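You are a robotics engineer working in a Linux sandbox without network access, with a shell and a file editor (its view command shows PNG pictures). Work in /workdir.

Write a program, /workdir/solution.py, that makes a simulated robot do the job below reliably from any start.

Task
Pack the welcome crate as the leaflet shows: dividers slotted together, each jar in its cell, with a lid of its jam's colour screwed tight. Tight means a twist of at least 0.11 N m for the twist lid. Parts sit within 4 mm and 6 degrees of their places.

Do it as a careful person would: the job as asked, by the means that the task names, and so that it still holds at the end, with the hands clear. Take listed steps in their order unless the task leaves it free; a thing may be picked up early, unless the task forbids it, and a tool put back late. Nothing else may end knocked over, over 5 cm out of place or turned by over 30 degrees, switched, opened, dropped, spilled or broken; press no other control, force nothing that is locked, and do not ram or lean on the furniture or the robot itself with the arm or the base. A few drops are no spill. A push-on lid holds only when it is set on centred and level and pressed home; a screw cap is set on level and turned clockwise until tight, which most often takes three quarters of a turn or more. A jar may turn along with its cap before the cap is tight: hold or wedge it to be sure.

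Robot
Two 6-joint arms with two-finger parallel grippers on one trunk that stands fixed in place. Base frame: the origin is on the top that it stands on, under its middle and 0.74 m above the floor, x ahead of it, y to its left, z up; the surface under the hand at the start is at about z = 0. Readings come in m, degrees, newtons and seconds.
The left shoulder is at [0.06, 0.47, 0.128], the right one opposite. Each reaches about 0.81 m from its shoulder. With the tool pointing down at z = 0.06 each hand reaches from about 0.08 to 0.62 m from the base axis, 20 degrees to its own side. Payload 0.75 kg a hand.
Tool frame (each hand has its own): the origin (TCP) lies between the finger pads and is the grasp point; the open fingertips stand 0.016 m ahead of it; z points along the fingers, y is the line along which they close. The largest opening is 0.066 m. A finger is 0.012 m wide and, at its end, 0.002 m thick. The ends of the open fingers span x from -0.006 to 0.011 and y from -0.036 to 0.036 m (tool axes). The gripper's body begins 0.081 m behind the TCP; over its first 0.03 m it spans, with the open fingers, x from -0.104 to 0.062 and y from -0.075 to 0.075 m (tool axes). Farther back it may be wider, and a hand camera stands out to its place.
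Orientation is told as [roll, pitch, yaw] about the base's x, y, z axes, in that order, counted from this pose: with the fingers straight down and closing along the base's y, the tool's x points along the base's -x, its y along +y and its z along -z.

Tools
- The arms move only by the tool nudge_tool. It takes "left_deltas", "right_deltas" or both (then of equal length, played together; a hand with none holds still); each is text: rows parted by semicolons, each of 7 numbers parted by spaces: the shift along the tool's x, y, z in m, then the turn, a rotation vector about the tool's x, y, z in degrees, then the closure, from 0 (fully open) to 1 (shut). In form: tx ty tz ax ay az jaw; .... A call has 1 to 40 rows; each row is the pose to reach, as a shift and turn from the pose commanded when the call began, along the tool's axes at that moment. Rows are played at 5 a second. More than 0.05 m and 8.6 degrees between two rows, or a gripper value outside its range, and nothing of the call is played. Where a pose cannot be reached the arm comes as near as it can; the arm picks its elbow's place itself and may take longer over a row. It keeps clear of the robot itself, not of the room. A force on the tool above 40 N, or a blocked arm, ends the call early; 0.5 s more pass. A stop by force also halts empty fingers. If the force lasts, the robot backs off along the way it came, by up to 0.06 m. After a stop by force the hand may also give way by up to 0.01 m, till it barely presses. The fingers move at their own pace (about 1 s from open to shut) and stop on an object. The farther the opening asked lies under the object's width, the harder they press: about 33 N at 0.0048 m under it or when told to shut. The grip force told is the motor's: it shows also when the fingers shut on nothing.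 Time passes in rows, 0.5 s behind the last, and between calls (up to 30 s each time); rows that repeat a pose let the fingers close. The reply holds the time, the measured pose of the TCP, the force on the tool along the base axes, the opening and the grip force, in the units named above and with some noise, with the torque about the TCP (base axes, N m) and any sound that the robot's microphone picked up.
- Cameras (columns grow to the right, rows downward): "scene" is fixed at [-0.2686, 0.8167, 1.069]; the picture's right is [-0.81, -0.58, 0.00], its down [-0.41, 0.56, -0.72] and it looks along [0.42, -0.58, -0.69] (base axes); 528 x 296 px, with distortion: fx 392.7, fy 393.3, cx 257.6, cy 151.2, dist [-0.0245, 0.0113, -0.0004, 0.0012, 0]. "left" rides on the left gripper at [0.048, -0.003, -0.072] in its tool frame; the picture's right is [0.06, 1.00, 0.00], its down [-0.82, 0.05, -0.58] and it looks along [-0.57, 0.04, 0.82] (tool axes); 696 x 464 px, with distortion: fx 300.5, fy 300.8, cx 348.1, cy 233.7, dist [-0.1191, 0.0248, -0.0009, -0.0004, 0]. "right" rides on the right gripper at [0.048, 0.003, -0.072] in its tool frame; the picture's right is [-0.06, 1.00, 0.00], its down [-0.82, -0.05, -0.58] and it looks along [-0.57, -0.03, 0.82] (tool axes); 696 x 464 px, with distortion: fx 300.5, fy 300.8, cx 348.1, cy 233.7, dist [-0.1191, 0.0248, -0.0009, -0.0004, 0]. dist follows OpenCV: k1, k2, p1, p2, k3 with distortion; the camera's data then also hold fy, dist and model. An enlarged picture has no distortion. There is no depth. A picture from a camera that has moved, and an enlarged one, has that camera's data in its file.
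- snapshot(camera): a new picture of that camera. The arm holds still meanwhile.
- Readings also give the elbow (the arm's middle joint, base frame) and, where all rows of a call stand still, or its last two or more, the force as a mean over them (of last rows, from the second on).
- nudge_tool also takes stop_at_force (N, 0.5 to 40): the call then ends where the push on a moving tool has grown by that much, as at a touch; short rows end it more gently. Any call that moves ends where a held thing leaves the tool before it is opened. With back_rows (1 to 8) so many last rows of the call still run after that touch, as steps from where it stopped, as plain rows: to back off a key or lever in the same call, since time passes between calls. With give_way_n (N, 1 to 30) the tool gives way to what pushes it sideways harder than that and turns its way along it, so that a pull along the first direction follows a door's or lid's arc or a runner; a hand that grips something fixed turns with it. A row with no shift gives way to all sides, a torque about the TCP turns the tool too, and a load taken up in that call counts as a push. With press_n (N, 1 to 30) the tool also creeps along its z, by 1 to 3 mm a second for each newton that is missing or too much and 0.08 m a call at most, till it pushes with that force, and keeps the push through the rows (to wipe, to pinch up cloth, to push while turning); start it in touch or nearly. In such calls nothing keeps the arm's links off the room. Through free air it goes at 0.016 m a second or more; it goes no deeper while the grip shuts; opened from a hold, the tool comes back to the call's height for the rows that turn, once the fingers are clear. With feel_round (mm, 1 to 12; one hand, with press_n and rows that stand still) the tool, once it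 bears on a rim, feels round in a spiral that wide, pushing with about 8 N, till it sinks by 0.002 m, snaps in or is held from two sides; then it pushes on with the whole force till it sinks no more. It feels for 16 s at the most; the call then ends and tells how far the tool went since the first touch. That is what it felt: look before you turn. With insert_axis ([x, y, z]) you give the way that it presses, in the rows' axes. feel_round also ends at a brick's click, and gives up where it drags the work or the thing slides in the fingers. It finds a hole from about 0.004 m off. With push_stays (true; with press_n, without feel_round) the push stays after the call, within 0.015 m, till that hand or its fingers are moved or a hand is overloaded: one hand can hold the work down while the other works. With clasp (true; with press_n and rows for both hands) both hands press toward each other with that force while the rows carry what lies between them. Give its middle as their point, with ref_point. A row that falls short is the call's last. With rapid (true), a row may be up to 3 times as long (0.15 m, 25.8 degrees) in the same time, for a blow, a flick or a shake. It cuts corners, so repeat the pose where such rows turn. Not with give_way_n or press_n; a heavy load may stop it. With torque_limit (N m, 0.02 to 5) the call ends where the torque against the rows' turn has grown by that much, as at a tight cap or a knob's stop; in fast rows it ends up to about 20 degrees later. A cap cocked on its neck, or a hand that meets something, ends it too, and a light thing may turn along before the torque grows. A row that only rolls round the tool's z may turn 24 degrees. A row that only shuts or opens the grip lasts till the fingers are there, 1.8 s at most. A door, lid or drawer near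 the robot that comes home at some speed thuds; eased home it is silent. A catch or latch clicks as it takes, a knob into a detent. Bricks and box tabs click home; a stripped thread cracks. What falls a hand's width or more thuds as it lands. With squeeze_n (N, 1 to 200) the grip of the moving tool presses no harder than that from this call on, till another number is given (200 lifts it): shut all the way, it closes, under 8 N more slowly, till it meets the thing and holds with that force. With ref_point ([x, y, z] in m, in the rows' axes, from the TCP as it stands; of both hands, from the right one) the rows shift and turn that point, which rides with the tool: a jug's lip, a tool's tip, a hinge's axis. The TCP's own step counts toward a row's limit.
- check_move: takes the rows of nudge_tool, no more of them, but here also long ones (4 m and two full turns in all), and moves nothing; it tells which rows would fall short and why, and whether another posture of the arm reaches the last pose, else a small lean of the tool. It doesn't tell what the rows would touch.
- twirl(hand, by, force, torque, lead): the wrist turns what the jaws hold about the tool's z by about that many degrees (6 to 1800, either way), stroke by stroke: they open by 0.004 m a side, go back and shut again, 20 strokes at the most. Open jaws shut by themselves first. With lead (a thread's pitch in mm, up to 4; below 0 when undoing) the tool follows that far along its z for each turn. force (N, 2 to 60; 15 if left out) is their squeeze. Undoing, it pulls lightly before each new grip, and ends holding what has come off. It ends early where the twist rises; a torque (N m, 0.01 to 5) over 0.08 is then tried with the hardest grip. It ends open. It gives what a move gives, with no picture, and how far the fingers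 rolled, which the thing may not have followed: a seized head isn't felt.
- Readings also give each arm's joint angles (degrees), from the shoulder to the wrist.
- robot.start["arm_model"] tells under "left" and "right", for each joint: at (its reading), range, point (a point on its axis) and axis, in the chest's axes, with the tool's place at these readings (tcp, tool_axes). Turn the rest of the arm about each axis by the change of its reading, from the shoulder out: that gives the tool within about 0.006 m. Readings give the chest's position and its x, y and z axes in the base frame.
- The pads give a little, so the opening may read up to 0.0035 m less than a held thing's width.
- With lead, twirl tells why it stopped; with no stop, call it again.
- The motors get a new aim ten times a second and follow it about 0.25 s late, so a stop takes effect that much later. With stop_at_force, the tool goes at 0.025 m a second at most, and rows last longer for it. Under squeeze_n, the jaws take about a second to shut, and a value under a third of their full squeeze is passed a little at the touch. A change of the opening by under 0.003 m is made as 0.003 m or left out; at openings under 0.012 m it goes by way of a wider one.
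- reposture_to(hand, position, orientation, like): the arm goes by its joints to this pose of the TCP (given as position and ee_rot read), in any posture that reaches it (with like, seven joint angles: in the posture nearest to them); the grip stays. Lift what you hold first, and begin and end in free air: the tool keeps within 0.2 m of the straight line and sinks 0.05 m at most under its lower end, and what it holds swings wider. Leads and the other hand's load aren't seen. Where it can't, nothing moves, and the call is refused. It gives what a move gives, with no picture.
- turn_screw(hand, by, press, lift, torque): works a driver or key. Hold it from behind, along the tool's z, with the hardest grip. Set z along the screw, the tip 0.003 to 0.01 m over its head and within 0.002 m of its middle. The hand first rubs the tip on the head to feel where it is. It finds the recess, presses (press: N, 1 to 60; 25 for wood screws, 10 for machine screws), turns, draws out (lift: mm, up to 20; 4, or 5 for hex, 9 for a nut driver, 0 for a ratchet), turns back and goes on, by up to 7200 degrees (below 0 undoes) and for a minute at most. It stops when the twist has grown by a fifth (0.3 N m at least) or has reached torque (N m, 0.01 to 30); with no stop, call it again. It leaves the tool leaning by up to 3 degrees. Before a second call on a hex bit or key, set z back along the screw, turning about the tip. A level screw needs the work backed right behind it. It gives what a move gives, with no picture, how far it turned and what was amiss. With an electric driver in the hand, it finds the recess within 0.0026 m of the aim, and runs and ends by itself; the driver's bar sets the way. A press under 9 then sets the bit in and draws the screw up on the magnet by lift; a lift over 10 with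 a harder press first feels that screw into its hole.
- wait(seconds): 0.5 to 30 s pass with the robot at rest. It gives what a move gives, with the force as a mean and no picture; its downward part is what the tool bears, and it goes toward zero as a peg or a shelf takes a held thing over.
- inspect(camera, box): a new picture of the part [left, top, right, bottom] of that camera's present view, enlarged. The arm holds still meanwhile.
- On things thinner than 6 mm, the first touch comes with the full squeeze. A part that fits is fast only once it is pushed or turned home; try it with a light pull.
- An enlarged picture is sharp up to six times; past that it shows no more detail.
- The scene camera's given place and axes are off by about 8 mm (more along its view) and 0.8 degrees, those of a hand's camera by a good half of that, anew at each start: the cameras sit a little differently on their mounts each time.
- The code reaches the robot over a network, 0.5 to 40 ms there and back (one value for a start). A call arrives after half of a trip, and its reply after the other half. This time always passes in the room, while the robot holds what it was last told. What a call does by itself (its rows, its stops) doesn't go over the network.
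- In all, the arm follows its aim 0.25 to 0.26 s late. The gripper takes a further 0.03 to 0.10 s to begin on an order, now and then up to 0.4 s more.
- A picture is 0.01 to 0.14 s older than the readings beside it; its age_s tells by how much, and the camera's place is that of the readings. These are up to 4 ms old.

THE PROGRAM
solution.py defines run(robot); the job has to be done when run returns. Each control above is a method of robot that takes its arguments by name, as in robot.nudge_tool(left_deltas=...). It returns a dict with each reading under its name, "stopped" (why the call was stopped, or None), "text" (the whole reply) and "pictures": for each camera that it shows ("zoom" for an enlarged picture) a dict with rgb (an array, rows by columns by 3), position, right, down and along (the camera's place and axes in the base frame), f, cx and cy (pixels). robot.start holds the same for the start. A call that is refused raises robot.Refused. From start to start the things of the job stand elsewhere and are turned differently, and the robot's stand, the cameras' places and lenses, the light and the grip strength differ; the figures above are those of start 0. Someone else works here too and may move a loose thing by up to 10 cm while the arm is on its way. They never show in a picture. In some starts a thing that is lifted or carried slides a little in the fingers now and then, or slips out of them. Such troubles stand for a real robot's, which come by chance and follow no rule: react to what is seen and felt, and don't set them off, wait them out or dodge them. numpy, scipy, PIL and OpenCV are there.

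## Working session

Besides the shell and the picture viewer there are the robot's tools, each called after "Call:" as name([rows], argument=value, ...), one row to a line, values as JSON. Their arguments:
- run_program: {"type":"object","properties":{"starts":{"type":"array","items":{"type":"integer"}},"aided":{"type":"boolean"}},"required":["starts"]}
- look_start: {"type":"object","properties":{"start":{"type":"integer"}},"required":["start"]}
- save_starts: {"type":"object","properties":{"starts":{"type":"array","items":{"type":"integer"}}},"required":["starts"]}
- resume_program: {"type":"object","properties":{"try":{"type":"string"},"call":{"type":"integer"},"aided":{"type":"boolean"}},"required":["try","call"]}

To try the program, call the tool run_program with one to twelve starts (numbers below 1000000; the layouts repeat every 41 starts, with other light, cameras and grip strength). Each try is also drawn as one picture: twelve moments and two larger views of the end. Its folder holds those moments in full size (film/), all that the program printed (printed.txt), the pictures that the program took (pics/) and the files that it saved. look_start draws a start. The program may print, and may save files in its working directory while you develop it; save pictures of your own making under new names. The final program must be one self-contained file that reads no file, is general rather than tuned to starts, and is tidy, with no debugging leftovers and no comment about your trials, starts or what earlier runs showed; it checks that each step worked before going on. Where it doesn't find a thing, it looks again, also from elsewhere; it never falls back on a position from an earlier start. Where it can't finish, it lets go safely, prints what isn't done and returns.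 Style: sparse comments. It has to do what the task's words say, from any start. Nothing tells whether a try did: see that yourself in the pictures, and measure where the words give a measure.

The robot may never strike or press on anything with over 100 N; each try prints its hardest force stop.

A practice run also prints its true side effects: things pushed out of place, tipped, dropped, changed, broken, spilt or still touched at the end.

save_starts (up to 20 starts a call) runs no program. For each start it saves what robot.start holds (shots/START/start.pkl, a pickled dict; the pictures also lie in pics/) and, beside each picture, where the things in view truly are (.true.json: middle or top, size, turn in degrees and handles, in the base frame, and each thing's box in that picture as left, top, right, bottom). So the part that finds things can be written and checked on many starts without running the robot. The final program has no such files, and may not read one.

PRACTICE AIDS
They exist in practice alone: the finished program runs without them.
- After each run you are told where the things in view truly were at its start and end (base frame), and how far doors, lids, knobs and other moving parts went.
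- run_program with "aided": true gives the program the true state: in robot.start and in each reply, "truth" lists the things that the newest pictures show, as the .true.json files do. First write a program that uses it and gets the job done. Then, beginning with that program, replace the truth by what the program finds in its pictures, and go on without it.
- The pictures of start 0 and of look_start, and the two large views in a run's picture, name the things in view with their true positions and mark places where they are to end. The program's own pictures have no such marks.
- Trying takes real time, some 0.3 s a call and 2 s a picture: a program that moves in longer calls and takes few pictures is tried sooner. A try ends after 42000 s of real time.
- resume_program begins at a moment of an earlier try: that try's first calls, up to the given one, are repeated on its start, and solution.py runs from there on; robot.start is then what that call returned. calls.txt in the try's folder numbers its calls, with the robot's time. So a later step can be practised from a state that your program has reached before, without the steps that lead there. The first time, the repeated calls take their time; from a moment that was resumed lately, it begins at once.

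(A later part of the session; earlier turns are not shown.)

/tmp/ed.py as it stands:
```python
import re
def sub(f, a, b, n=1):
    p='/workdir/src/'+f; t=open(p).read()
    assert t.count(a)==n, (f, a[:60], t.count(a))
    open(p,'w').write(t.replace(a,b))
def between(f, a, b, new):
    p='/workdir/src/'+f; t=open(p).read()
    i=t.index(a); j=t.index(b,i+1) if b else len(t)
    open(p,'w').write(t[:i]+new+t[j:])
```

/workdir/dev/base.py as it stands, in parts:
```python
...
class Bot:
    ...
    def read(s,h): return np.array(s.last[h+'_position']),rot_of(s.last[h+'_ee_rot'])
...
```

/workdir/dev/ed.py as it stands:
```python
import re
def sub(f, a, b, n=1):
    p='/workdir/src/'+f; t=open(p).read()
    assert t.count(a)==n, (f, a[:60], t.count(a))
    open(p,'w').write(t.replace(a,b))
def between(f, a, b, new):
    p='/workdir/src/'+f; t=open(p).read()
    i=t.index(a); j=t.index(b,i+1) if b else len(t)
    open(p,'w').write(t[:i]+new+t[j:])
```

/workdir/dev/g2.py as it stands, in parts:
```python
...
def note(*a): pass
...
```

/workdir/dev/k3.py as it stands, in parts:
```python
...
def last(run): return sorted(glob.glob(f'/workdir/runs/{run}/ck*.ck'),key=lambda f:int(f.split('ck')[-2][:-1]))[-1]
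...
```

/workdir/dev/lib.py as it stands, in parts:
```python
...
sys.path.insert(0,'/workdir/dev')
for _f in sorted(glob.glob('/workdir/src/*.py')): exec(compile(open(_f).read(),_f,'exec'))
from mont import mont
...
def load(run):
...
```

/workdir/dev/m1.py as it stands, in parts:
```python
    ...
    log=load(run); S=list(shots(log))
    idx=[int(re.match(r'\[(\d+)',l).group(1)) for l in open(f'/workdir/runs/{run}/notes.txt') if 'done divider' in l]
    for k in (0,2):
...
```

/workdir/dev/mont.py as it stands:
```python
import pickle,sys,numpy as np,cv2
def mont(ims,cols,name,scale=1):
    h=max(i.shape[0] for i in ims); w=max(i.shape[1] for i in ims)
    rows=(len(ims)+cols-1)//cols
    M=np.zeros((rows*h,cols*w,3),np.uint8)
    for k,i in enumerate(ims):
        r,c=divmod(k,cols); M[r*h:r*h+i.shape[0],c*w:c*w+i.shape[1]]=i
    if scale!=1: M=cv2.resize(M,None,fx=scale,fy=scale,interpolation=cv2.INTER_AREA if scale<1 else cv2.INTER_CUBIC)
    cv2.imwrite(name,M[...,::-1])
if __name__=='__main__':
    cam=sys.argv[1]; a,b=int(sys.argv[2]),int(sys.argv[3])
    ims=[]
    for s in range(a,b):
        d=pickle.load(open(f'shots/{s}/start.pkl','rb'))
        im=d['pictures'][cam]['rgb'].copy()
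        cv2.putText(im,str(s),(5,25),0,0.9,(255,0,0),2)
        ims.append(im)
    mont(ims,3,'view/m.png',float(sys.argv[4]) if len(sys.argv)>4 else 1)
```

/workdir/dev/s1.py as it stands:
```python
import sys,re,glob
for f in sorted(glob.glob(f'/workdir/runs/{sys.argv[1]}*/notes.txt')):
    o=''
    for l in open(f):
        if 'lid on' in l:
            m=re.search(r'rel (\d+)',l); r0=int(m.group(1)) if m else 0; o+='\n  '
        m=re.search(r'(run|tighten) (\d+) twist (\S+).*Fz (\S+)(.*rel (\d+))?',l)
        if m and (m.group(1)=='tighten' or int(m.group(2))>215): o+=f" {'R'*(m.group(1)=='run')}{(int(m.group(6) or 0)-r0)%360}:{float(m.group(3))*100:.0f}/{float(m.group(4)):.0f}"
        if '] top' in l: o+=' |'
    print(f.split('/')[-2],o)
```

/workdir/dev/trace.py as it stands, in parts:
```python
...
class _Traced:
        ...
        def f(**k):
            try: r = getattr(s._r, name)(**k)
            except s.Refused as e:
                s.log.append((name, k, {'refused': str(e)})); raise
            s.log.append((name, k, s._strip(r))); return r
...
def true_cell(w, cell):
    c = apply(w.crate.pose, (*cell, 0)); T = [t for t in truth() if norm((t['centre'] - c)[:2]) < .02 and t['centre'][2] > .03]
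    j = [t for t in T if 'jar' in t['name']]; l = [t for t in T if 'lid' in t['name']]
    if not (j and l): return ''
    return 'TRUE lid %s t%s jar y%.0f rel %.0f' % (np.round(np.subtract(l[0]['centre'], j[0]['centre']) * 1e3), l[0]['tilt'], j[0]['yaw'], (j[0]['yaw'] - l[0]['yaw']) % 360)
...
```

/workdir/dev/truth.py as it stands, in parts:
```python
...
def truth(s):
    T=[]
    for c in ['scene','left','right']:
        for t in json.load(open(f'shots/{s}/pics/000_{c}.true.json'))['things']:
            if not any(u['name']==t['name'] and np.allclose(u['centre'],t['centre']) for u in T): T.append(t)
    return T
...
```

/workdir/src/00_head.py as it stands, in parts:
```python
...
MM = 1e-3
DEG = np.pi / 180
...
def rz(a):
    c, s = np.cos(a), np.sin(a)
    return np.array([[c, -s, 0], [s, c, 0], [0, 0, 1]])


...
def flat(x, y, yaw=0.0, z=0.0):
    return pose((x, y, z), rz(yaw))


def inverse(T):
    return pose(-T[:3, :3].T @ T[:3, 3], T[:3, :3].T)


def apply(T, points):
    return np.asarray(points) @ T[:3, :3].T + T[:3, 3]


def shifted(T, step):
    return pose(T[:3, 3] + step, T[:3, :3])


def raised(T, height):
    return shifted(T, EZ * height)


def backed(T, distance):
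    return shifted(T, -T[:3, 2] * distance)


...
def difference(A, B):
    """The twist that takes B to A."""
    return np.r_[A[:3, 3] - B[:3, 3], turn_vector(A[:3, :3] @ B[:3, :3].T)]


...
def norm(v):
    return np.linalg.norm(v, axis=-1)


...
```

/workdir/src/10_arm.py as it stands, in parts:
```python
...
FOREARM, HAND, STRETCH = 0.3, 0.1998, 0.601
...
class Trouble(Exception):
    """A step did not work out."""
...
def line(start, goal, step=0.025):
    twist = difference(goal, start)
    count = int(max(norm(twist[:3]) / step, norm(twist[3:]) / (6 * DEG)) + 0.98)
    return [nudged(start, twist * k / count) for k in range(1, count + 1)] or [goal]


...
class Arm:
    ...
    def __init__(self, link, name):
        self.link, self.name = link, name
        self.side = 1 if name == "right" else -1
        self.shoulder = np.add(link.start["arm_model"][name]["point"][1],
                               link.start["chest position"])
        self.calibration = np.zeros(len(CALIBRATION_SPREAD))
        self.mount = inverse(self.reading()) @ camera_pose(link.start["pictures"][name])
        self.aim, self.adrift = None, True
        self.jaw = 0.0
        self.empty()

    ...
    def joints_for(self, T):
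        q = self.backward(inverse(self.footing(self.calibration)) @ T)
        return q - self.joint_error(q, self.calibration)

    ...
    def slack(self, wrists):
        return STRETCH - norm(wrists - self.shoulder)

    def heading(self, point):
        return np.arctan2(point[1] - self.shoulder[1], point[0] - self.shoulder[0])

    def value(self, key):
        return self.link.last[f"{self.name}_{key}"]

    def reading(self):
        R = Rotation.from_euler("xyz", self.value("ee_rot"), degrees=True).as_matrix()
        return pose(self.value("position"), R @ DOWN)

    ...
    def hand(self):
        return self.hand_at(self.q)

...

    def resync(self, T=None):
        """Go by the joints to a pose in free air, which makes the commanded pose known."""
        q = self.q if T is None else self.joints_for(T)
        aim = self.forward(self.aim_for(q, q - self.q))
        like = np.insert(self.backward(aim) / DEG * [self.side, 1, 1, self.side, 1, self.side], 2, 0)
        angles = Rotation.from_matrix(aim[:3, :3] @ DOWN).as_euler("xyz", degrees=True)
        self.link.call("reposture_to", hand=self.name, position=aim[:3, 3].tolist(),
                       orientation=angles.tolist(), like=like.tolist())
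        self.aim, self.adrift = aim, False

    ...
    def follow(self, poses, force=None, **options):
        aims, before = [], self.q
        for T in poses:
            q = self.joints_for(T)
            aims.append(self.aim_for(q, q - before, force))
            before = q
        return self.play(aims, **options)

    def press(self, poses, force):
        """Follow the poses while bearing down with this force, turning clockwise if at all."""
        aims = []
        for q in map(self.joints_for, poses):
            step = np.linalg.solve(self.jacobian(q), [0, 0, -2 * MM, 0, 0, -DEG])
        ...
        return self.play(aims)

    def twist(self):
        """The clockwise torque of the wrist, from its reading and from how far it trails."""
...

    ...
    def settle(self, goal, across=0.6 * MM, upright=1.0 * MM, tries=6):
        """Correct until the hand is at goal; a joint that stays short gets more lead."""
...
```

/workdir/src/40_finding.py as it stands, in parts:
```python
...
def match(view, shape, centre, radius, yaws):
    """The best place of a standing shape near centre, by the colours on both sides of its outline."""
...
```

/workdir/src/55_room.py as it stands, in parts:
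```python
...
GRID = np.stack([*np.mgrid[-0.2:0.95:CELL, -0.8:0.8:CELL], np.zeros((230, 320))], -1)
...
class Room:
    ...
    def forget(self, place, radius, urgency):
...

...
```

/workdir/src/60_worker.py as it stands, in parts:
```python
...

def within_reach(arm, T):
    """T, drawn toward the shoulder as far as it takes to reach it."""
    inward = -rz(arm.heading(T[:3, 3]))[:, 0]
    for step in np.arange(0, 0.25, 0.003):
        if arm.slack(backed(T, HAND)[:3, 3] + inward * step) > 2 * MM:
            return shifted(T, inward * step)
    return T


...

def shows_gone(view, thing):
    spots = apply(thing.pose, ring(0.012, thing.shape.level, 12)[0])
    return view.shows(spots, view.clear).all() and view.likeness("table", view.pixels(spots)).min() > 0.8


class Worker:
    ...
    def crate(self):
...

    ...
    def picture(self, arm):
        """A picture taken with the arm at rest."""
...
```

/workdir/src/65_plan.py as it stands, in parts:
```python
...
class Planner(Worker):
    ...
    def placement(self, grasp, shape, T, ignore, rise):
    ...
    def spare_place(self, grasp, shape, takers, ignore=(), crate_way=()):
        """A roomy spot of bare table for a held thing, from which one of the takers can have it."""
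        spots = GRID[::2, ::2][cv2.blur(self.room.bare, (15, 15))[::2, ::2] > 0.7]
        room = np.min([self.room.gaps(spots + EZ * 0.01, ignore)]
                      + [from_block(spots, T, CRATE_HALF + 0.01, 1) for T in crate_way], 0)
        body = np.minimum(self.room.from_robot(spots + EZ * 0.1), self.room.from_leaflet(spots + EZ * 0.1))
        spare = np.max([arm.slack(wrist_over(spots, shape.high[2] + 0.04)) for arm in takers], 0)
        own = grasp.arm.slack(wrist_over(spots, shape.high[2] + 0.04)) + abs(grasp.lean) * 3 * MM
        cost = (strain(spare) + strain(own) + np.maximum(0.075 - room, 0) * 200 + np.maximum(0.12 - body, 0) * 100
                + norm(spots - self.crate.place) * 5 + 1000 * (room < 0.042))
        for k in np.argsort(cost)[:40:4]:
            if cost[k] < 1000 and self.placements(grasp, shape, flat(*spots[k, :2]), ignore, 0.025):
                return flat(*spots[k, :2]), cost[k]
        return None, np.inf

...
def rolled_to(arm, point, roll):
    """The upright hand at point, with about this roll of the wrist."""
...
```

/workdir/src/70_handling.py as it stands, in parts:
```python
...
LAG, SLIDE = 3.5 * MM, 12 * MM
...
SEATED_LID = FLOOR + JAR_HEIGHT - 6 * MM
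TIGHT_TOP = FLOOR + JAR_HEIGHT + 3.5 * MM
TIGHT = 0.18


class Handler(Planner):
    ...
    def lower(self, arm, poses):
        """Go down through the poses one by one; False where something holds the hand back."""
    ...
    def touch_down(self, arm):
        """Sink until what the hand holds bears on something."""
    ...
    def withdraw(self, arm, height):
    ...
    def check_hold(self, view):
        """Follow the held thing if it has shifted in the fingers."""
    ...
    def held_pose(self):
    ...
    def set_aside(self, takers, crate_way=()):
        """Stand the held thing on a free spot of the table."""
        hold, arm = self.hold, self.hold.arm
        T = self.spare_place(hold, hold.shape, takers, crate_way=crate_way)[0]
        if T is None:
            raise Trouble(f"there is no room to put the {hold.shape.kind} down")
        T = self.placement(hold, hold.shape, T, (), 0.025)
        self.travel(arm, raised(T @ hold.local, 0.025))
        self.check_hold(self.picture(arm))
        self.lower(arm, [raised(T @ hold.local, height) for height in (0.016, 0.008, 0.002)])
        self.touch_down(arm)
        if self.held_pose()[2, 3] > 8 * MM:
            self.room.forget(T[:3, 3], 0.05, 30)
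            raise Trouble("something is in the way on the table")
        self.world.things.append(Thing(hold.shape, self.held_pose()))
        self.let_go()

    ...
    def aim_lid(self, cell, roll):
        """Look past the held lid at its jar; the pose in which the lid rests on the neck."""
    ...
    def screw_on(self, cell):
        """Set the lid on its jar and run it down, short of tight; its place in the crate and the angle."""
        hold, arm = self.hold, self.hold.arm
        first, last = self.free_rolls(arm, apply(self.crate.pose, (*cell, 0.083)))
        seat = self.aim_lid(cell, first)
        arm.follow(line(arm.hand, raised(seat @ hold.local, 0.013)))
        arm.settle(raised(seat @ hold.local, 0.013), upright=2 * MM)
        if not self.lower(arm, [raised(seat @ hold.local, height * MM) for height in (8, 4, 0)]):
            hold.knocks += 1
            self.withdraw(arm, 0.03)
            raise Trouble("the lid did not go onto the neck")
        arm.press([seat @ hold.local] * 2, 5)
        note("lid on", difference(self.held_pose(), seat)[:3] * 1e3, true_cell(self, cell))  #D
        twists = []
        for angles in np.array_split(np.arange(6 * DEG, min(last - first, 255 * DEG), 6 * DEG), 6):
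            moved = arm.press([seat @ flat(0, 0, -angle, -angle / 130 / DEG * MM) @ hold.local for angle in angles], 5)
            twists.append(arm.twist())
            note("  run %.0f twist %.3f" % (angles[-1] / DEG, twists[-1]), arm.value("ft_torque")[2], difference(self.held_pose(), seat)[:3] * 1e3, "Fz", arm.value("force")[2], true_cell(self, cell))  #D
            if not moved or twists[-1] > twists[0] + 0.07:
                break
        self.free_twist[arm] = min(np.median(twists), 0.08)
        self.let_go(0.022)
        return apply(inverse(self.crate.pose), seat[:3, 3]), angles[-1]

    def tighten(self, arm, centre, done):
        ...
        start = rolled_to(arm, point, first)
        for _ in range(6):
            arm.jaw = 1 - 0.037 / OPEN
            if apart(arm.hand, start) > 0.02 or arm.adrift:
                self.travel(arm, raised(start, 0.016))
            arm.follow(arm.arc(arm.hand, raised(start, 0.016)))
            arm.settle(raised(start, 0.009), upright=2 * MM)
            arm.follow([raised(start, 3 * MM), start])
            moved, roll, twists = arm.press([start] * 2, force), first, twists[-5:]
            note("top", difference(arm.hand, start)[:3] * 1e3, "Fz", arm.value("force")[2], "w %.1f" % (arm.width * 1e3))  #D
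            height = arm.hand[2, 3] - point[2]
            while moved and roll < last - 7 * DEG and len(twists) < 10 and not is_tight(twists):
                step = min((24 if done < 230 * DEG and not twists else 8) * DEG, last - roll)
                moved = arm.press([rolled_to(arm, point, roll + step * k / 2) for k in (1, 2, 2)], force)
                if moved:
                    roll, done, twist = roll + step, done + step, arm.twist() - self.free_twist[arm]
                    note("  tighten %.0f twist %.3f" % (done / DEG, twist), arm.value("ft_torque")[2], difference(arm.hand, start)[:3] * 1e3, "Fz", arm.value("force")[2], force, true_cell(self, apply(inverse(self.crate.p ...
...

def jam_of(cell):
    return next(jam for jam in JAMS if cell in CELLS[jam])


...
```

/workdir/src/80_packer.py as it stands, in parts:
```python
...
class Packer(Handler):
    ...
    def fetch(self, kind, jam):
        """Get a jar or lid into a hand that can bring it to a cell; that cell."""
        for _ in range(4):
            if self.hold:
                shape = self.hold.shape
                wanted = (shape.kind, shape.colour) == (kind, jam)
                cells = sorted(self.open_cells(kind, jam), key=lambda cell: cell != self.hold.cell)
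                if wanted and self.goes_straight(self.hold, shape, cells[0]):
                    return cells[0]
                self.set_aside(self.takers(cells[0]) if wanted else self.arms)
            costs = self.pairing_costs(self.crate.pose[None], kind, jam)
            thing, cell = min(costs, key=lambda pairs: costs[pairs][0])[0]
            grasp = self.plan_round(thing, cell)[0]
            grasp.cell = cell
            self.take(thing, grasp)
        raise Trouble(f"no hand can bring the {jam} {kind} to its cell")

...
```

```bash
cd /workdir && cat > dev/g3.py <<'E'
from lib import *
log=load('022_start38')
for i in range(467,521):
    n,a,r=log[i]
    if n=='check_move':
        print(i,n,list(a),[l[:170] for l in r['text'].split('\n') if 'short' in l or 'reach' in l])
    elif n=='snapshot': print(i,a,last['left_position'],last['right_position'])
    if 'left_position' in r: last=r
E
python dev/g3.py; cat dev/truth.py; python - <<'E'
import sys; sys.path.insert(0,'/workdir/dev')
from truth import truth
import numpy as np
P=np.array([t['centre'][:2] if 'centre' in t else t['middle'][:2] for s in range(40) for t in (truth(s).values() if isinstance(truth(s),dict) else truth(s)) if 'lid' in t['name'] or 'jar' in t['name']])
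print(P.min(0),P.max(0), np.sort(np.hypot(*P.T))[:10], np.sort(P[:,0])[:20])
E
```

```text
import json,pickle,numpy as np
def truth(s):
    T=[]
    for c in ['scene','left','right']:
        for t in json.load(open(f'shots/{s}/pics/000_{c}.true.json'))['things']:
            if not any(u['name']==t['name'] and np.allclose(u['centre'],t['centre']) for u in T): T.append(t)
    return T
if __name__=='__main__':
    for s in range(40):
        T=truth(s); d=pickle.load(open(f'shots/{s}/start.pkl','rb'))
        print(s,len(T),'L',d['left_position'],'R',d['right_position'],'sh',d['arm_model']['left']['point'][0],d['arm_model']['right']['point'][0],d['chest position'],np.round(d['pictures']['scene']['position'],2))
        for t in T:
            if 'crate' in t['name'] or 'long' in t['name']: print('    ',t['name'],t['centre'],t['size'],t['yaw'],end='')
        print()
        print('     jars',[(t['name'].split()[1][:3],*t['centre'][:2]) for t in T if 'jar' in t['name']])
        print('     lids',[tuple(t['centre'][:2]) for t in T if 'lid' in t['name']])
        print('     other',set((t['name'],tuple(t['size'])) for t in T)-set((t['name'],tuple(t['size'])) for t in truth(0)))
[-0.035 -0.624] [0.688 0.616] [0.09219544 0.107912   0.10983624 0.11173182 0.11227199 0.11498261
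 0.11527793 0.11597414 0.1174436  0.12020815] [-0.035 -0.018 -0.003  0.015  0.034  0.034  0.038  0.038  0.044  0.044
  0.045  0.047  0.048  0.048  0.052  0.053  0.057  0.058  0.064  0.066]Traceback (most recent call last):
  File "/workdir/dev/g3.py", line 7, in <module>
    elif n=='snapshot': print(i,a,last['left_position'],last['right_position'])
                                  ^^^^
NameError: name 'last' is not defined. Did you mean: 'list'?
```

```bash
cd /workdir && sed -i 's/^log=load(.022_start38.)$/log=load("022_start38"); last=log[466][2] if "left_position" in log[466][2] else log[465][2]/' dev/g3.py && python dev/g3.py
```

```text
467 {'camera': 'left'} [0.1849, 0.0657, 0.2052] [0.3394, -0.4206, 0.2593]
468 check_move ['left_deltas'] ['every row is in reach']
472 {'camera': 'left'} [0.0841, 0.0935, 0.107] [0.3394, -0.4206, 0.2593]
476 {'camera': 'left'} [0.0752, 0.089, 0.0629] [0.3394, -0.4206, 0.2593]
488 {'camera': 'left'} [0.0726, 0.0898, 0.0537] [0.3394, -0.4206, 0.2593]
492 {'camera': 'left'} [0.3619, 0.0858, 0.0481] [0.3394, -0.4206, 0.2593]
505 {'camera': 'right'} [0.3412, 0.4176, 0.2614] [0.5351, -0.0957, 0.1024]
508 {'camera': 'right'} [0.3412, 0.4176, 0.2614] [0.5391, -0.091, 0.0515]
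520 {'camera': 'right'} [0.3412, 0.4176, 0.2614] [0.5434, -0.0869, 0.0481]
```

```bash
cd /workdir && python dev/s1.py 022 | cut -c1-420
```

```text
022_start0 
   R249:12/18 | 256:12/25 263:15/24 269:20/28 269:15/20 269:22/28
   R250:12/15 | 258:6/30 264:12/29 270:16/32 271:20/28 271:25/29
   R250:16/10 | 257:11/24 263:16/24 270:13/26 271:18/25 271:21/24 271:24/23
   R249:9/14 | 256:8/21 262:11/21 268:19/21 271:16/24 271:22/23
   R248:15/13 | 255:10/29 263:15/26 269:19/27 270:26/30
022_start1 
   R250:9/20 | 257:6/28 265:14/27 270:18/28 270:21/31 270:24/29
   | 185:-0/26 208:2/25 232:1/27 239:5/28 248:4/25 255:9/24 262:15/24 269:12/19 270:18/26 270:18/26 270:21/30
   R249:16/15 | 256:13/24 265:16/21 270:20/22 270:24/21
   R250:15/13 | 257:11/32 264:11/26 270:15/24 270:27/36 270:31/29
   R250:13/12 | 258:11/25 265:13/32 270:24/32 270:24/25
   R249:14/16 | 257:8/30 265:14/28 269:21/28 269:29/31
022_start11 
   R248:16/15 | 255:11/28 262:11/31 269:19/30 271:24/31
   R246:6/9 | 253:14/19 261:14/18 268:16/20 270:20/21 269:25/35
   R246:10/16 | 253:11/21 260:12/21 268:11/21 269:30/28 269:32/27
   R247:12/17 | 253:10/23 260:11/22 267:14/22 269:32/27
   R248:6/14 | 255:15/26 263:20/24 271:19/23 270:31/29
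   R247:12/18 | 254:13/28 262:14/26 270:16/32 270:28/27
022_start2 
   R248:10/16 | 255:10/22 261:6/22 264:16/21 266:17/26 268:12/23 270:15/27 270:18/28
   R250:14/17 | 257:10/20 260:11/21 262:10/20 269:14/25 270:17/28 271:17/35
   | 147:5/20 171:-1/27 195:-2/24 218:-2/21 242:3/21 250:5/22 258:9/21 263:13/22 263:12/26 269:16/23 271:15/25 270:16/27
   R215:9/12 | 223:-1/26 231:2/25 239:0/24 247:5/26 254:10/13 259:10/14 260:8/14 261:11/20 262:13/24 264:14/29 | 270:11/26 270:14/24 270:12/30 270:13/30 270:10/28 | | | 270:12/30 270:16/29 270:13/28 270:12/29 270:6/29 270:10/25 270:18/28 270:11/29 270:16/29 270:8/30 270:11/20 270:11/25 270:12/21 270:17/31 270:15/31
   R237:7/2 | 245:1/28 252:4/14 258:13/21 261:13/19 264:11/22 264:12/22 266:14/26 269:14/26 | | 271:10/20 270:12/26 270:12/25 270:14/28 271:16/28 | | 271:9/24 271:14/26 270:12/26 270:11/22 271:16/25 | | 271:14/16 270:11/14 270:9/21 270:16/20 271:17/25 271:14/26
   R249:15/20 | 257:7/24 262:10/25 266:14/27 269:12/32 270:13/29 270:14/20 270:18/35
022_start29 
   R249:9/19 | 256:6/24 263:15/24 270:14/24 271:16/26 271:21/28 271:17/30
   R248:12/12 | 255:6/22 263:15/23 270:15/22 270:25/25
   R93:8/12 | 101:6/21 109:-1/6 116:3/12 124:2/21 132:2/7 140:4/21 148:2/18 156:5/12 164:1/14 172:4/17 180:-2/8 188:2/17 196:2/7 203:2/6 211:5/20 219:2/6 227:2/6 235:5/20 241:6/22 250:7/17 255:6/10 256:6/4 259:8/6 259:11/9 262:15/18 | 265:15/13 270:20/29
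   R246:12/14 | 254:11/24 260:15/23 268:19/20 271:18/19 271:22/27
   R247:9/20 | 254:7/25 262:11/25 270:18/28 270:27/27
   R244:15/15 | 251:3/14 258:14/27 265:19/25 271:18/23 271:24/25
022_start3 
022_start36 
   R248:15/17 | 253:3/22 259:12/22 264:15/23 268:14/29 271:24/28 271:18/20
   | 144:-1/27 167:1/23 191:1/32 215:-0/29 239:-2/28 247:4/30 254:6/26 261:12/27 268:9/24 270:19/26 271:27/28
   R237:8/3 | 245:4/24 253:4/17 259:10/20 266:15/26 267:15/24 270:15/29 270:15/30 270:17/30
   R245:14/17 | 253:10/23 259:7/24 264:9/27 270:26/29 270:17/19 270:16/29
   R250:10/19 | 257:8/23 265:10/20 270:18/28 270:19/26 270:20/29
   R250:18/16 | 256:10/28 263:17/20 270:18/19 271:20/22
022_start38 
022_start4 
022_start6 
   R251:16/18 | 257:13/30 265:13/24 270:22/25 270:26/28
   R250:15/14 | 256:9/26 264:15/20 270:15/22 270:19/28 270:22/30
   R250:17/9 | 257:11/20 264:15/20 270:19/19 270:18/23 271:22/29
   R249:14/4 | 257:12/17 263:17/16 268:18/16 270:22/21
   R250:12/19 | 256:10/26 264:16/25 270:20/29 270:24/28
   R248:10/16 | 255:0/33 263:14/30 270:15/22 270:28/30
022_start8 
   | 105:9/31 113:8/33 121:5/28 145:8/34 153:-1/28 178:-6/23 200:-2/25 224:3/26 248:9/26 255:6/21 260:10/23 264:7/22 265:8/23 | 270:20/28 270:19/32 270:18/30
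   R250:19/15 | 257:5/23 263:12/26 265:14/30 270:13/24 271:15/25 270:22/31 270:19/28
   R249:17/16 | 257:11/22 260:8/22 262:14/22 262:11/24 265:18/34 270:20/31
   R181:10/11 | 188:-0/14 196:-3/19 204:-1/20 212:2/19 220:4/19 228:2/23 236:2/23 244:3/24 252:8/24 258:9/19 260:7/18 261:14/27 262:10/17 267:16/17 | 270:8/18 270:11/26 | 270:6/15 270:10/22 270:12/22 270:15/26 270:11/22 | | 270:15/27 270:10/22 | 270:12/28 270:11/17 270:14/25 270:11/26 270:18/31 | 270:12/24 270:6/15 270:12/23 270:10/18 270:14/22 270:13/22 270:11/21 270:13/28 270:15/28 | | 270:10/19 | 270:9/17 270:11/1
   R248:19/13 | 255:15/22 262:12/24 265:12/24 269:22/32 270:18/31 269:17/29
   R249:17/16 | 256:12/22 262:12/21 265:14/28 270:15/29 270:12/22 270:18/27
022_start9 
```

```bash
cd /workdir && cat > dev/g4.py <<'E'
from lib import *
import re
for run in ('022_start2','022_start8','022_start6'):
    log=pickle.load(open(f'/workdir/runs/{run}/log.pkl','rb')); o=''
    for l in open(f'/workdir/runs/{run}/notes.txt'):
        m=re.match(r'\[(\d+)\] +(tighten|top|CUT)',l)
        if 'lid on' in l: o+='\n'
        if m:
            r=log[int(m.group(1))]; side=[k for k in r[1] if 'deltas' in k][0][:-7]; F=np.array(r[2][side+'_force'])
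            if m.group(2)=='CUT': o+=' CUT'+re.sub(r'[^\d.]+',' ',l.split("['")[1][:70])[:12]
            elif m.group(2)=='top': o+=' |z%s'%l.split('[')[2].split(']')[0].split()[2]
            else: o+=' %.0f,%.0f(%s)'%(F[2],norm(F[:2]),l.split('Fz')[1].split()[1])
    print(run,o[:2600])
E
python dev/g4.py; grep -h "\] top" runs/02[12]*/notes.txt | sed 's/.*top \[//; s/\].*//' | awk '{print $3}' | sort -n | awk '{a[NR]=$1} END{print a[1],a[3],a[int(NR*.1)],a[int(NR/2)],a[int(NR*.9)],a[NR-2],a[NR]}'; grep -h CUT runs/022_start2/notes.txt | head -3
```

```text
022_start2 
 |z0.33 22,5(12) 22,7(12) 21,7(12) 26,2(14) 23,10(14) 27,11(16) 28,10(16)
 |z0.68 20,5(12) 21,6(12) 20,5(12) 25,5(14) 28,3(16) 35,11(16)
 |z1.72 20,9(12) 27,10(12) 24,6(12) 21,8(12) 21,8(12) 22,10(12) 21,9(12) 22,8(12) 26,6(12) 23,3(12) 25,3(14) 27,5(16)
 |z0.91 26,23(12) 25,23(12) 24,18(12) 26,20(12) 13,17(12) 14,18(12) 14,14(12) 20,11(14) 24,4(16) 29,7(18) CUT 3  |z0.31 26,8(16) 24,2(16) 30,7(18) 30,11(18) 28,5(18) CUT 3  |z0.32 CUT 3  |z0.71 |z0.21 30,22(14) 29,22(14) 28,21(14) 29,22(14) 29,20(14) 25,12(14) 28,22(14) 29,22(14) 29,22(14) 30,21(14) 20,7(14) 25,1(16) 21,25(18) 31,10(18) 31,9(18)
 |z0.46 28,25(12) 14,19(12) 21,9(12) 19,1(12) 22,8(12) 22,2(14) 26,1(16) 26,2(16) CUT 3  |z0.17 CUT 3  |z0.27 20,7(12) 26,12(14) 25,7(14) 28,6(16) 28,7(16) CUT 3  |z0.55 |z0.27 24,3(14) 26,3(16) 26,1(16) 22,20(16) 25,22(18) CUT 3  |z0.76 |z0.26 16,16(12) 14,22(12) 21,2(12) 20,13(14) 25,1(16) 26,2(16)
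 |z0.7 24,5(12) 25,4(12) 27,8(12) 32,19(12) 29,4(12) 20,15(12) 35,18(14)
022_start8 
 |z2.05 31,8(12) 33,8(12) 28,1(12) 34,9(12) 28,2(12) 23,5(12) 25,2(12) 26,3(12) 26,4(12) 21,5(12) 23,1(12) 22,2(12) 23,3(12) |z0.04 28,5(14) 32,9(14) 30,4(14)
 |z0.25 23,1(12) 26,8(12) 30,12(12) 24,1(12) 25,2(14) 31,5(14) 28,5(14)
 |z0.63 22,6(12) 22,5(12) 22,1(12) 24,6(14) 34,8(16) 31,2(16)
 |z1.52 14,14(12) 19,6(12) 20,6(12) 19,6(12) 19,9(12) 23,19(12) 23,20(12) 24,22(12) 24,21(12) 19,5(12) 18,6(12) 27,23(14) 17,4(14) 17,20(16) CUT 3  |z0.52 18,16(16) 26,1(18) CUT 2  |z0.45 15,23(16) 22,15(18) 22,15(18) 26,6(18) 22,17(18) |z0.42 CUT 3  |z0.51 27,14(16) 22,7(16) CUT 3  |z0.5 28,14(16) 17,23(16) 25,8(18) 26,1(18) 31,11(18) |z0.51 24,23(12) 15,1(12) 23,19(12) 18,9(14) 22,5(16) 22,17(18) 21,19(18) 28,6(18) 28,3(18) CUT 2  |z0.5 CUT 3  |z0.53 19,4(14) CUT 3  |z0.52 17,7(14) 15,24(16) CUT 3  |z0.52 CUT 3  |z0.52 27,22(14) 19,3(14) 29,18(16) 23,1(16) 26,12(16) |z0.34 25,22(12) 18,2(12) 23,18(12) 22,17(12) 17,1(12) 14,7(12) 20,3(14) 18,17(16) 24,12(18) 23,12(18) 23,10(18) CUT 3  CUT 2  |z0.53 |z0.53 27,25(14) 21,1(14) 22,5(16) 25,1(18) 31,13(18) |z0.42 28,7(18) CUT 3  |z0.42 17,21(16) CUT 3  |z0.43 20,9(16) 25,3(18) 27,7(18) 26,8(18) 27,6(18) |z0.51 16,3(12) 17,3(12) 23,22(12) 23,22(12) 22,12(14) 22,2(16) CUT 3  |z0.72 CUT 3  |z0.46 11,21(14) 16,8(14) 17,12(14) 25,17(14) 28,19(16) 23,2(16) 22,11(18) 19,26(18) 29,11(18) CUT 2  |z0.6 19,10(16) 28,10(18) CUT 2  |z0.44 19,8(16) CUT 3  |z0.72 28,15(16) CUT 3  |z0.34 25,23(12) 17,3(12) 14,6(12) 16,1(12) 11,21(12) 23,24(12) 22,17(12) 18,5(14) 21,5(16) CUT 3  |z0.42 33,23(16) CUT 1  |z0.52 18,6(14) 20,7(16) CUT 2  |z0.52 CUT 3  |z0.62 18,4(14) CUT 3  |z0.54 16,3(14) 18,20(16) CUT 3  |z0.53 24,20(12) 23,20(12) 25,22(12) 15,2(12) 25,21(14) 16,5(14) 19,6(14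) 15,8(14) 22,10(14) 19,10(16) 27,3(18) CUT 2  |z0.52 CUT 3  |z0.32 14,17(14) 17,18(16) 28,9(18) 19,20(18) 31,14(18) CUT 3  |z0.55 |z0.51 28,16(16) CUT 3  |z0.42 19,4(14) CUT 3  |z0.46 18,5(12) 17,1(12) 16,1(12) 13,23(14) 16,25(16) 32,15(18) 25,6(18) 25,10(18) CUT 3  |z0.64 22,4(16) CUT 3  |z0.41 29,17(16) 20,1(16) CUT 3  |z0.25 24,6(16) 22,10(18) 24,5(18) CUT 3  CUT 2  |z0.57 |z0.62 20,0(14) 17,22(16) 21,17(18) 19,26(18) 27,6(18) |z0.35 19,3(12) 16,2(12) 16,5(12) 21,3(14) 21,2(16) 18,26(18) 28,7(18) CUT 2  |z0.55 15,24(16) 18,20(18) 28,8(18) 28,9(18) 27,9(18) |z0.62 28,9(18) CUT 3  CUT 2  |z0.54 |z0.54 16,9(14) 16,24(16) 25,1(18) 25,5(18) 19,23(18)
 |z0.73 22,1(12) 24,3(12) 24,3(12) 32,8(14) 31,8(14) 29,3(14)
 |z0.75 22,4(12) 21,10(12) 28,8(12) 29,14(12) 22,2(12) 27,3(14)
022_start6 
 |z0.86 30,3(12) 24,2(12) 25,2(12) 28,3(12)
 |z0.8 26,1(12) 20,12(12) 22,9(12) 28,0(14) 30,8(14)
 |z0.92 20,12(12) 20,12(12) 19,12(12) 23,1(12) 29,6(14)
 |z0.94 17,18(12) 16,18(12) 16,19(12) 21,13(14)
 |z0.6 26,1(12) 25,1(12) 29,4(12) 28,4(12)
 |z0.73 33,7(12) 30,2(12) 22,4(12) 30,4(12)
-0.42 -0.2 0.27 0.63 1.29 2.77 3.12
[656] CUT ['stopped in row 3 (right hand): the force on the tool passed its limit at 40 N (the readings are from after the stop); the commanded pose is now the measured one'] [411.22 -32.65  92.26]
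[684] CUT ['stopped in row 3 (right hand): the force on the tool passed its limit at 40 N (the readings are from after the stop); the commanded pose is now the measured one'] [410.52 -31.85  91.82]
[696] CUT ['stopped in row 3 (right hand): the force on the tool passed its limit at 40 N (the readings are from after the stop); the commanded pose is now the measured one'] [412.02 -31.25  92.21]
```

```bash
cd /workdir && cat > /tmp/e1.py <<'E'
import sys; sys.path.insert(0,'/workdir/dev')
from ed import *
# 1. resync
sub('10_arm.py','self.aim, self.adrift = None, True','self.aim, self.adrift = self.reading(), True')
sub('10_arm.py','''    def heading(self, point):''','''    def within_reach(self, T, spare=2 * MM):
        """T, drawn toward the shoulder as far as it takes to reach it."""
        inward = -rz(self.heading(T[:3, 3]))[:, 0]
        for step in np.arange(0, 0.25, 0.003):
            if self.slack(backed(T, HAND)[:3, 3] + inward * step) > spare:
                return shifted(T, inward * step)
        return T

    def rising(self, T, height):
        return [self.within_reach(P) for P in line(T, raised(T, max(height, 0)), 0.02)]

    def heading(self, point):''')
sub('10_arm.py','''    def resync(self, T=None):
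        """Go by the joints to a pose in free air, which makes the commanded pose known."""
        q = self.q if T is None else self.joints_for(T)
''','''    def resync(self):
        """Go by the joints to about the present pose, which makes the commanded pose known."""
        q = self.joints_for(self.within_reach(self.hand, 0.025))
''')
between('60_worker.py','def within_reach(arm, T):','def shows_gone','')
import re,glob
for f in glob.glob('/workdir/src/*.py'):
    t=open(f).read(); t=re.sub(r'(?<![\w.])(within_reach|rising)\(arm, ',r'arm.\1(',t); open(f,'w').write(t)
# 2. spare place
sub('65_plan.py','''        spots = GRID[::2, ::2][cv2.blur(self.room.bare, (15, 15))[::2, ::2] > 0.7]
''','''        spots = GRID[::2, ::2][cv2.blur(self.room.bare, (15, 15))[::2, ::2] > 0.7]
        spots = spots[spots[:, 0] > 0.08]
''')
sub('70_handling.py','''        T = self.placement(hold, hold.shape, T, (), 0.025)
''','''        self.room.forget(T[:3, 3], 0.04, 1)
        T = self.placement(hold, hold.shape, T, (), 0.025)
''')
sub('70_handling.py','''            self.room.forget(T[:3, 3], 0.05, 30)
''','')
sub('80_packer.py','''            thing, cell = min(costs, key=lambda pairs: costs[pairs][0])[0]
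''','''            pairs = min(costs, key=lambda pairs: costs[pairs][0])
            thing, cell = max(pairs, key=lambda pair: self.world.things.index(pair[0]))
''')
# 3. lid set-on
between('70_handling.py','''        seat = self.aim_lid(cell, first)''','''        note("lid on"''','''        first = max(first, min(-132 * DEG, last - 255 * DEG))
        seat = self.aim_lid(cell, first)
        arm.follow(line(arm.hand, raised(seat @ hold.local, 0.013)))
        arm.settle(raised(seat @ hold.local, 0.013), upright=2 * MM)
        self.lower(arm, [raised(seat @ hold.local, height * MM) for height in (8, 4, 0)])
        self.touch_down(arm)
        if self.held_pose()[2, 3] > SEATED_LID + LAG:
            self.check_hold(self.picture(arm))
        if self.held_pose()[2, 3] > SEATED_LID + LAG:
            hold.knocks += 1
            arm.follow(line(arm.hand, self.held_pose() @ flat(0, 0, 30 * DEG) @ hold.local))
            self.withdraw(arm, 0.03)
            raise Trouble("the lid did not go onto the neck")
        arm.press([seat @ hold.local] * 2, 5)
''')
# 4. tightening
between('70_handling.py','''            moved, roll, twists = arm.press([start] * 2, force)''','''def jam_of''','''            moved, roll = arm.press([start] * 2, force), first
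            note("top", difference(arm.hand, start)[:3] * 1e3, "Fz", arm.value("force")[2], "w %.1f" % (arm.width * 1e3))  #D
            on_top = abs(arm.hand[2, 3] - point[2]) < 4.5 * MM
            while moved and on_top and roll < last - 7 * DEG and not is_tight(twists):
                step = min((24 if done < 230 * DEG and not twists else 8) * DEG, last - roll)
                moved = arm.press([rolled_to(arm, point, roll + step * k / 2) for k in (1, 2, 2)], force)
                if moved:
                    roll, done = roll + step, done + step
                    twists.append(arm.twist() - self.free_twist[arm])
                    note("  tighten %.0f twist %.3f" % (done / DEG, twists[-1]), arm.value("ft_torque")[2], difference(arm.hand, start)[:3] * 1e3, "Fz", arm.value("force")[2], force, true_cell(self, apply(inverse(self.crate.pose), point)[:2]))  #D
                    twists *= bool(np.mean(twists[-2:]) > SNUG)
                    if len(twists) > 2 and abs(arm.value("force")[2]) < 25:
                        force = min(force + 2, 16)
            self.withdraw(arm, 0.02)
            if is_tight(twists):
                return
            force = max(force - 3 * (not moved), 9)
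        raise Trouble("the lid would not go tight")


def is_tight(twists):
    """Whether a turn has met a high twist; the more steps in a row met some, the less will do."""
    return any(len(twists) >= steps and np.mean(twists[-steps // 3 - 2:]) > twist for steps, twist in TIGHT)


''')
sub('70_handling.py','TIGHT = 0.18\n','SNUG, TIGHT = 0.06, ((3, 0.18), (6, 0.145), (9, 0.115))\n')
E
python /tmp/e1.py && grep -n "within_reach\|rising(" src/* | cut -c1-140; python -c "
for s in (3,6,9): print(s, -s//3-2)"
```

```text
src/10_arm.py:131:    def within_reach(self, T, spare=2 * MM):
src/10_arm.py:139:    def rising(self, T, height):
src/10_arm.py:140:        return [self.within_reach(P) for P in line(T, raised(T, max(height, 0)), 0.02)]
src/10_arm.py:179:        q = self.joints_for(self.within_reach(self.hand, 0.025))
src/60_worker.py:56:        up, down = (arm.rising(T, TRAVEL_HEIGHT - T[2, 3]) for T in (start, goal))
src/60_worker.py:67:            across = [arm.within_reach(T) for a, b in zip(stops, stops[1:]) for T in arm.arc(a, b)]
src/60_worker.py:92:                arm.follow(arm.rising(arm.hand, 0.16 - arm.hand[2, 3]))
src/60_worker.py:233:            T = arm.within_reach(wanted)
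src/70_handling.py:43:        arm.follow(arm.rising(arm.hand, height))
src/70_handling.py:71:        self.travel(arm, arm.within_reach(backed(thing.pose @ local, 0.08)))
src/70_handling.py:91:        arm.follow([arm.within_reach(P) for P in line(arm.hand, raised(arm.hand, height), 0.01)])
src/70_handling.py:175:        self.travel(arm, arm.within_reach(raised(self.tried[-1], height)))
src/70_handling.py:258:            looks = [arm.within_reach(above @ pose((-0.018, side * 0.058, 0))) for side in (1, -1)]
3 -3
6 -4
9 -5
```

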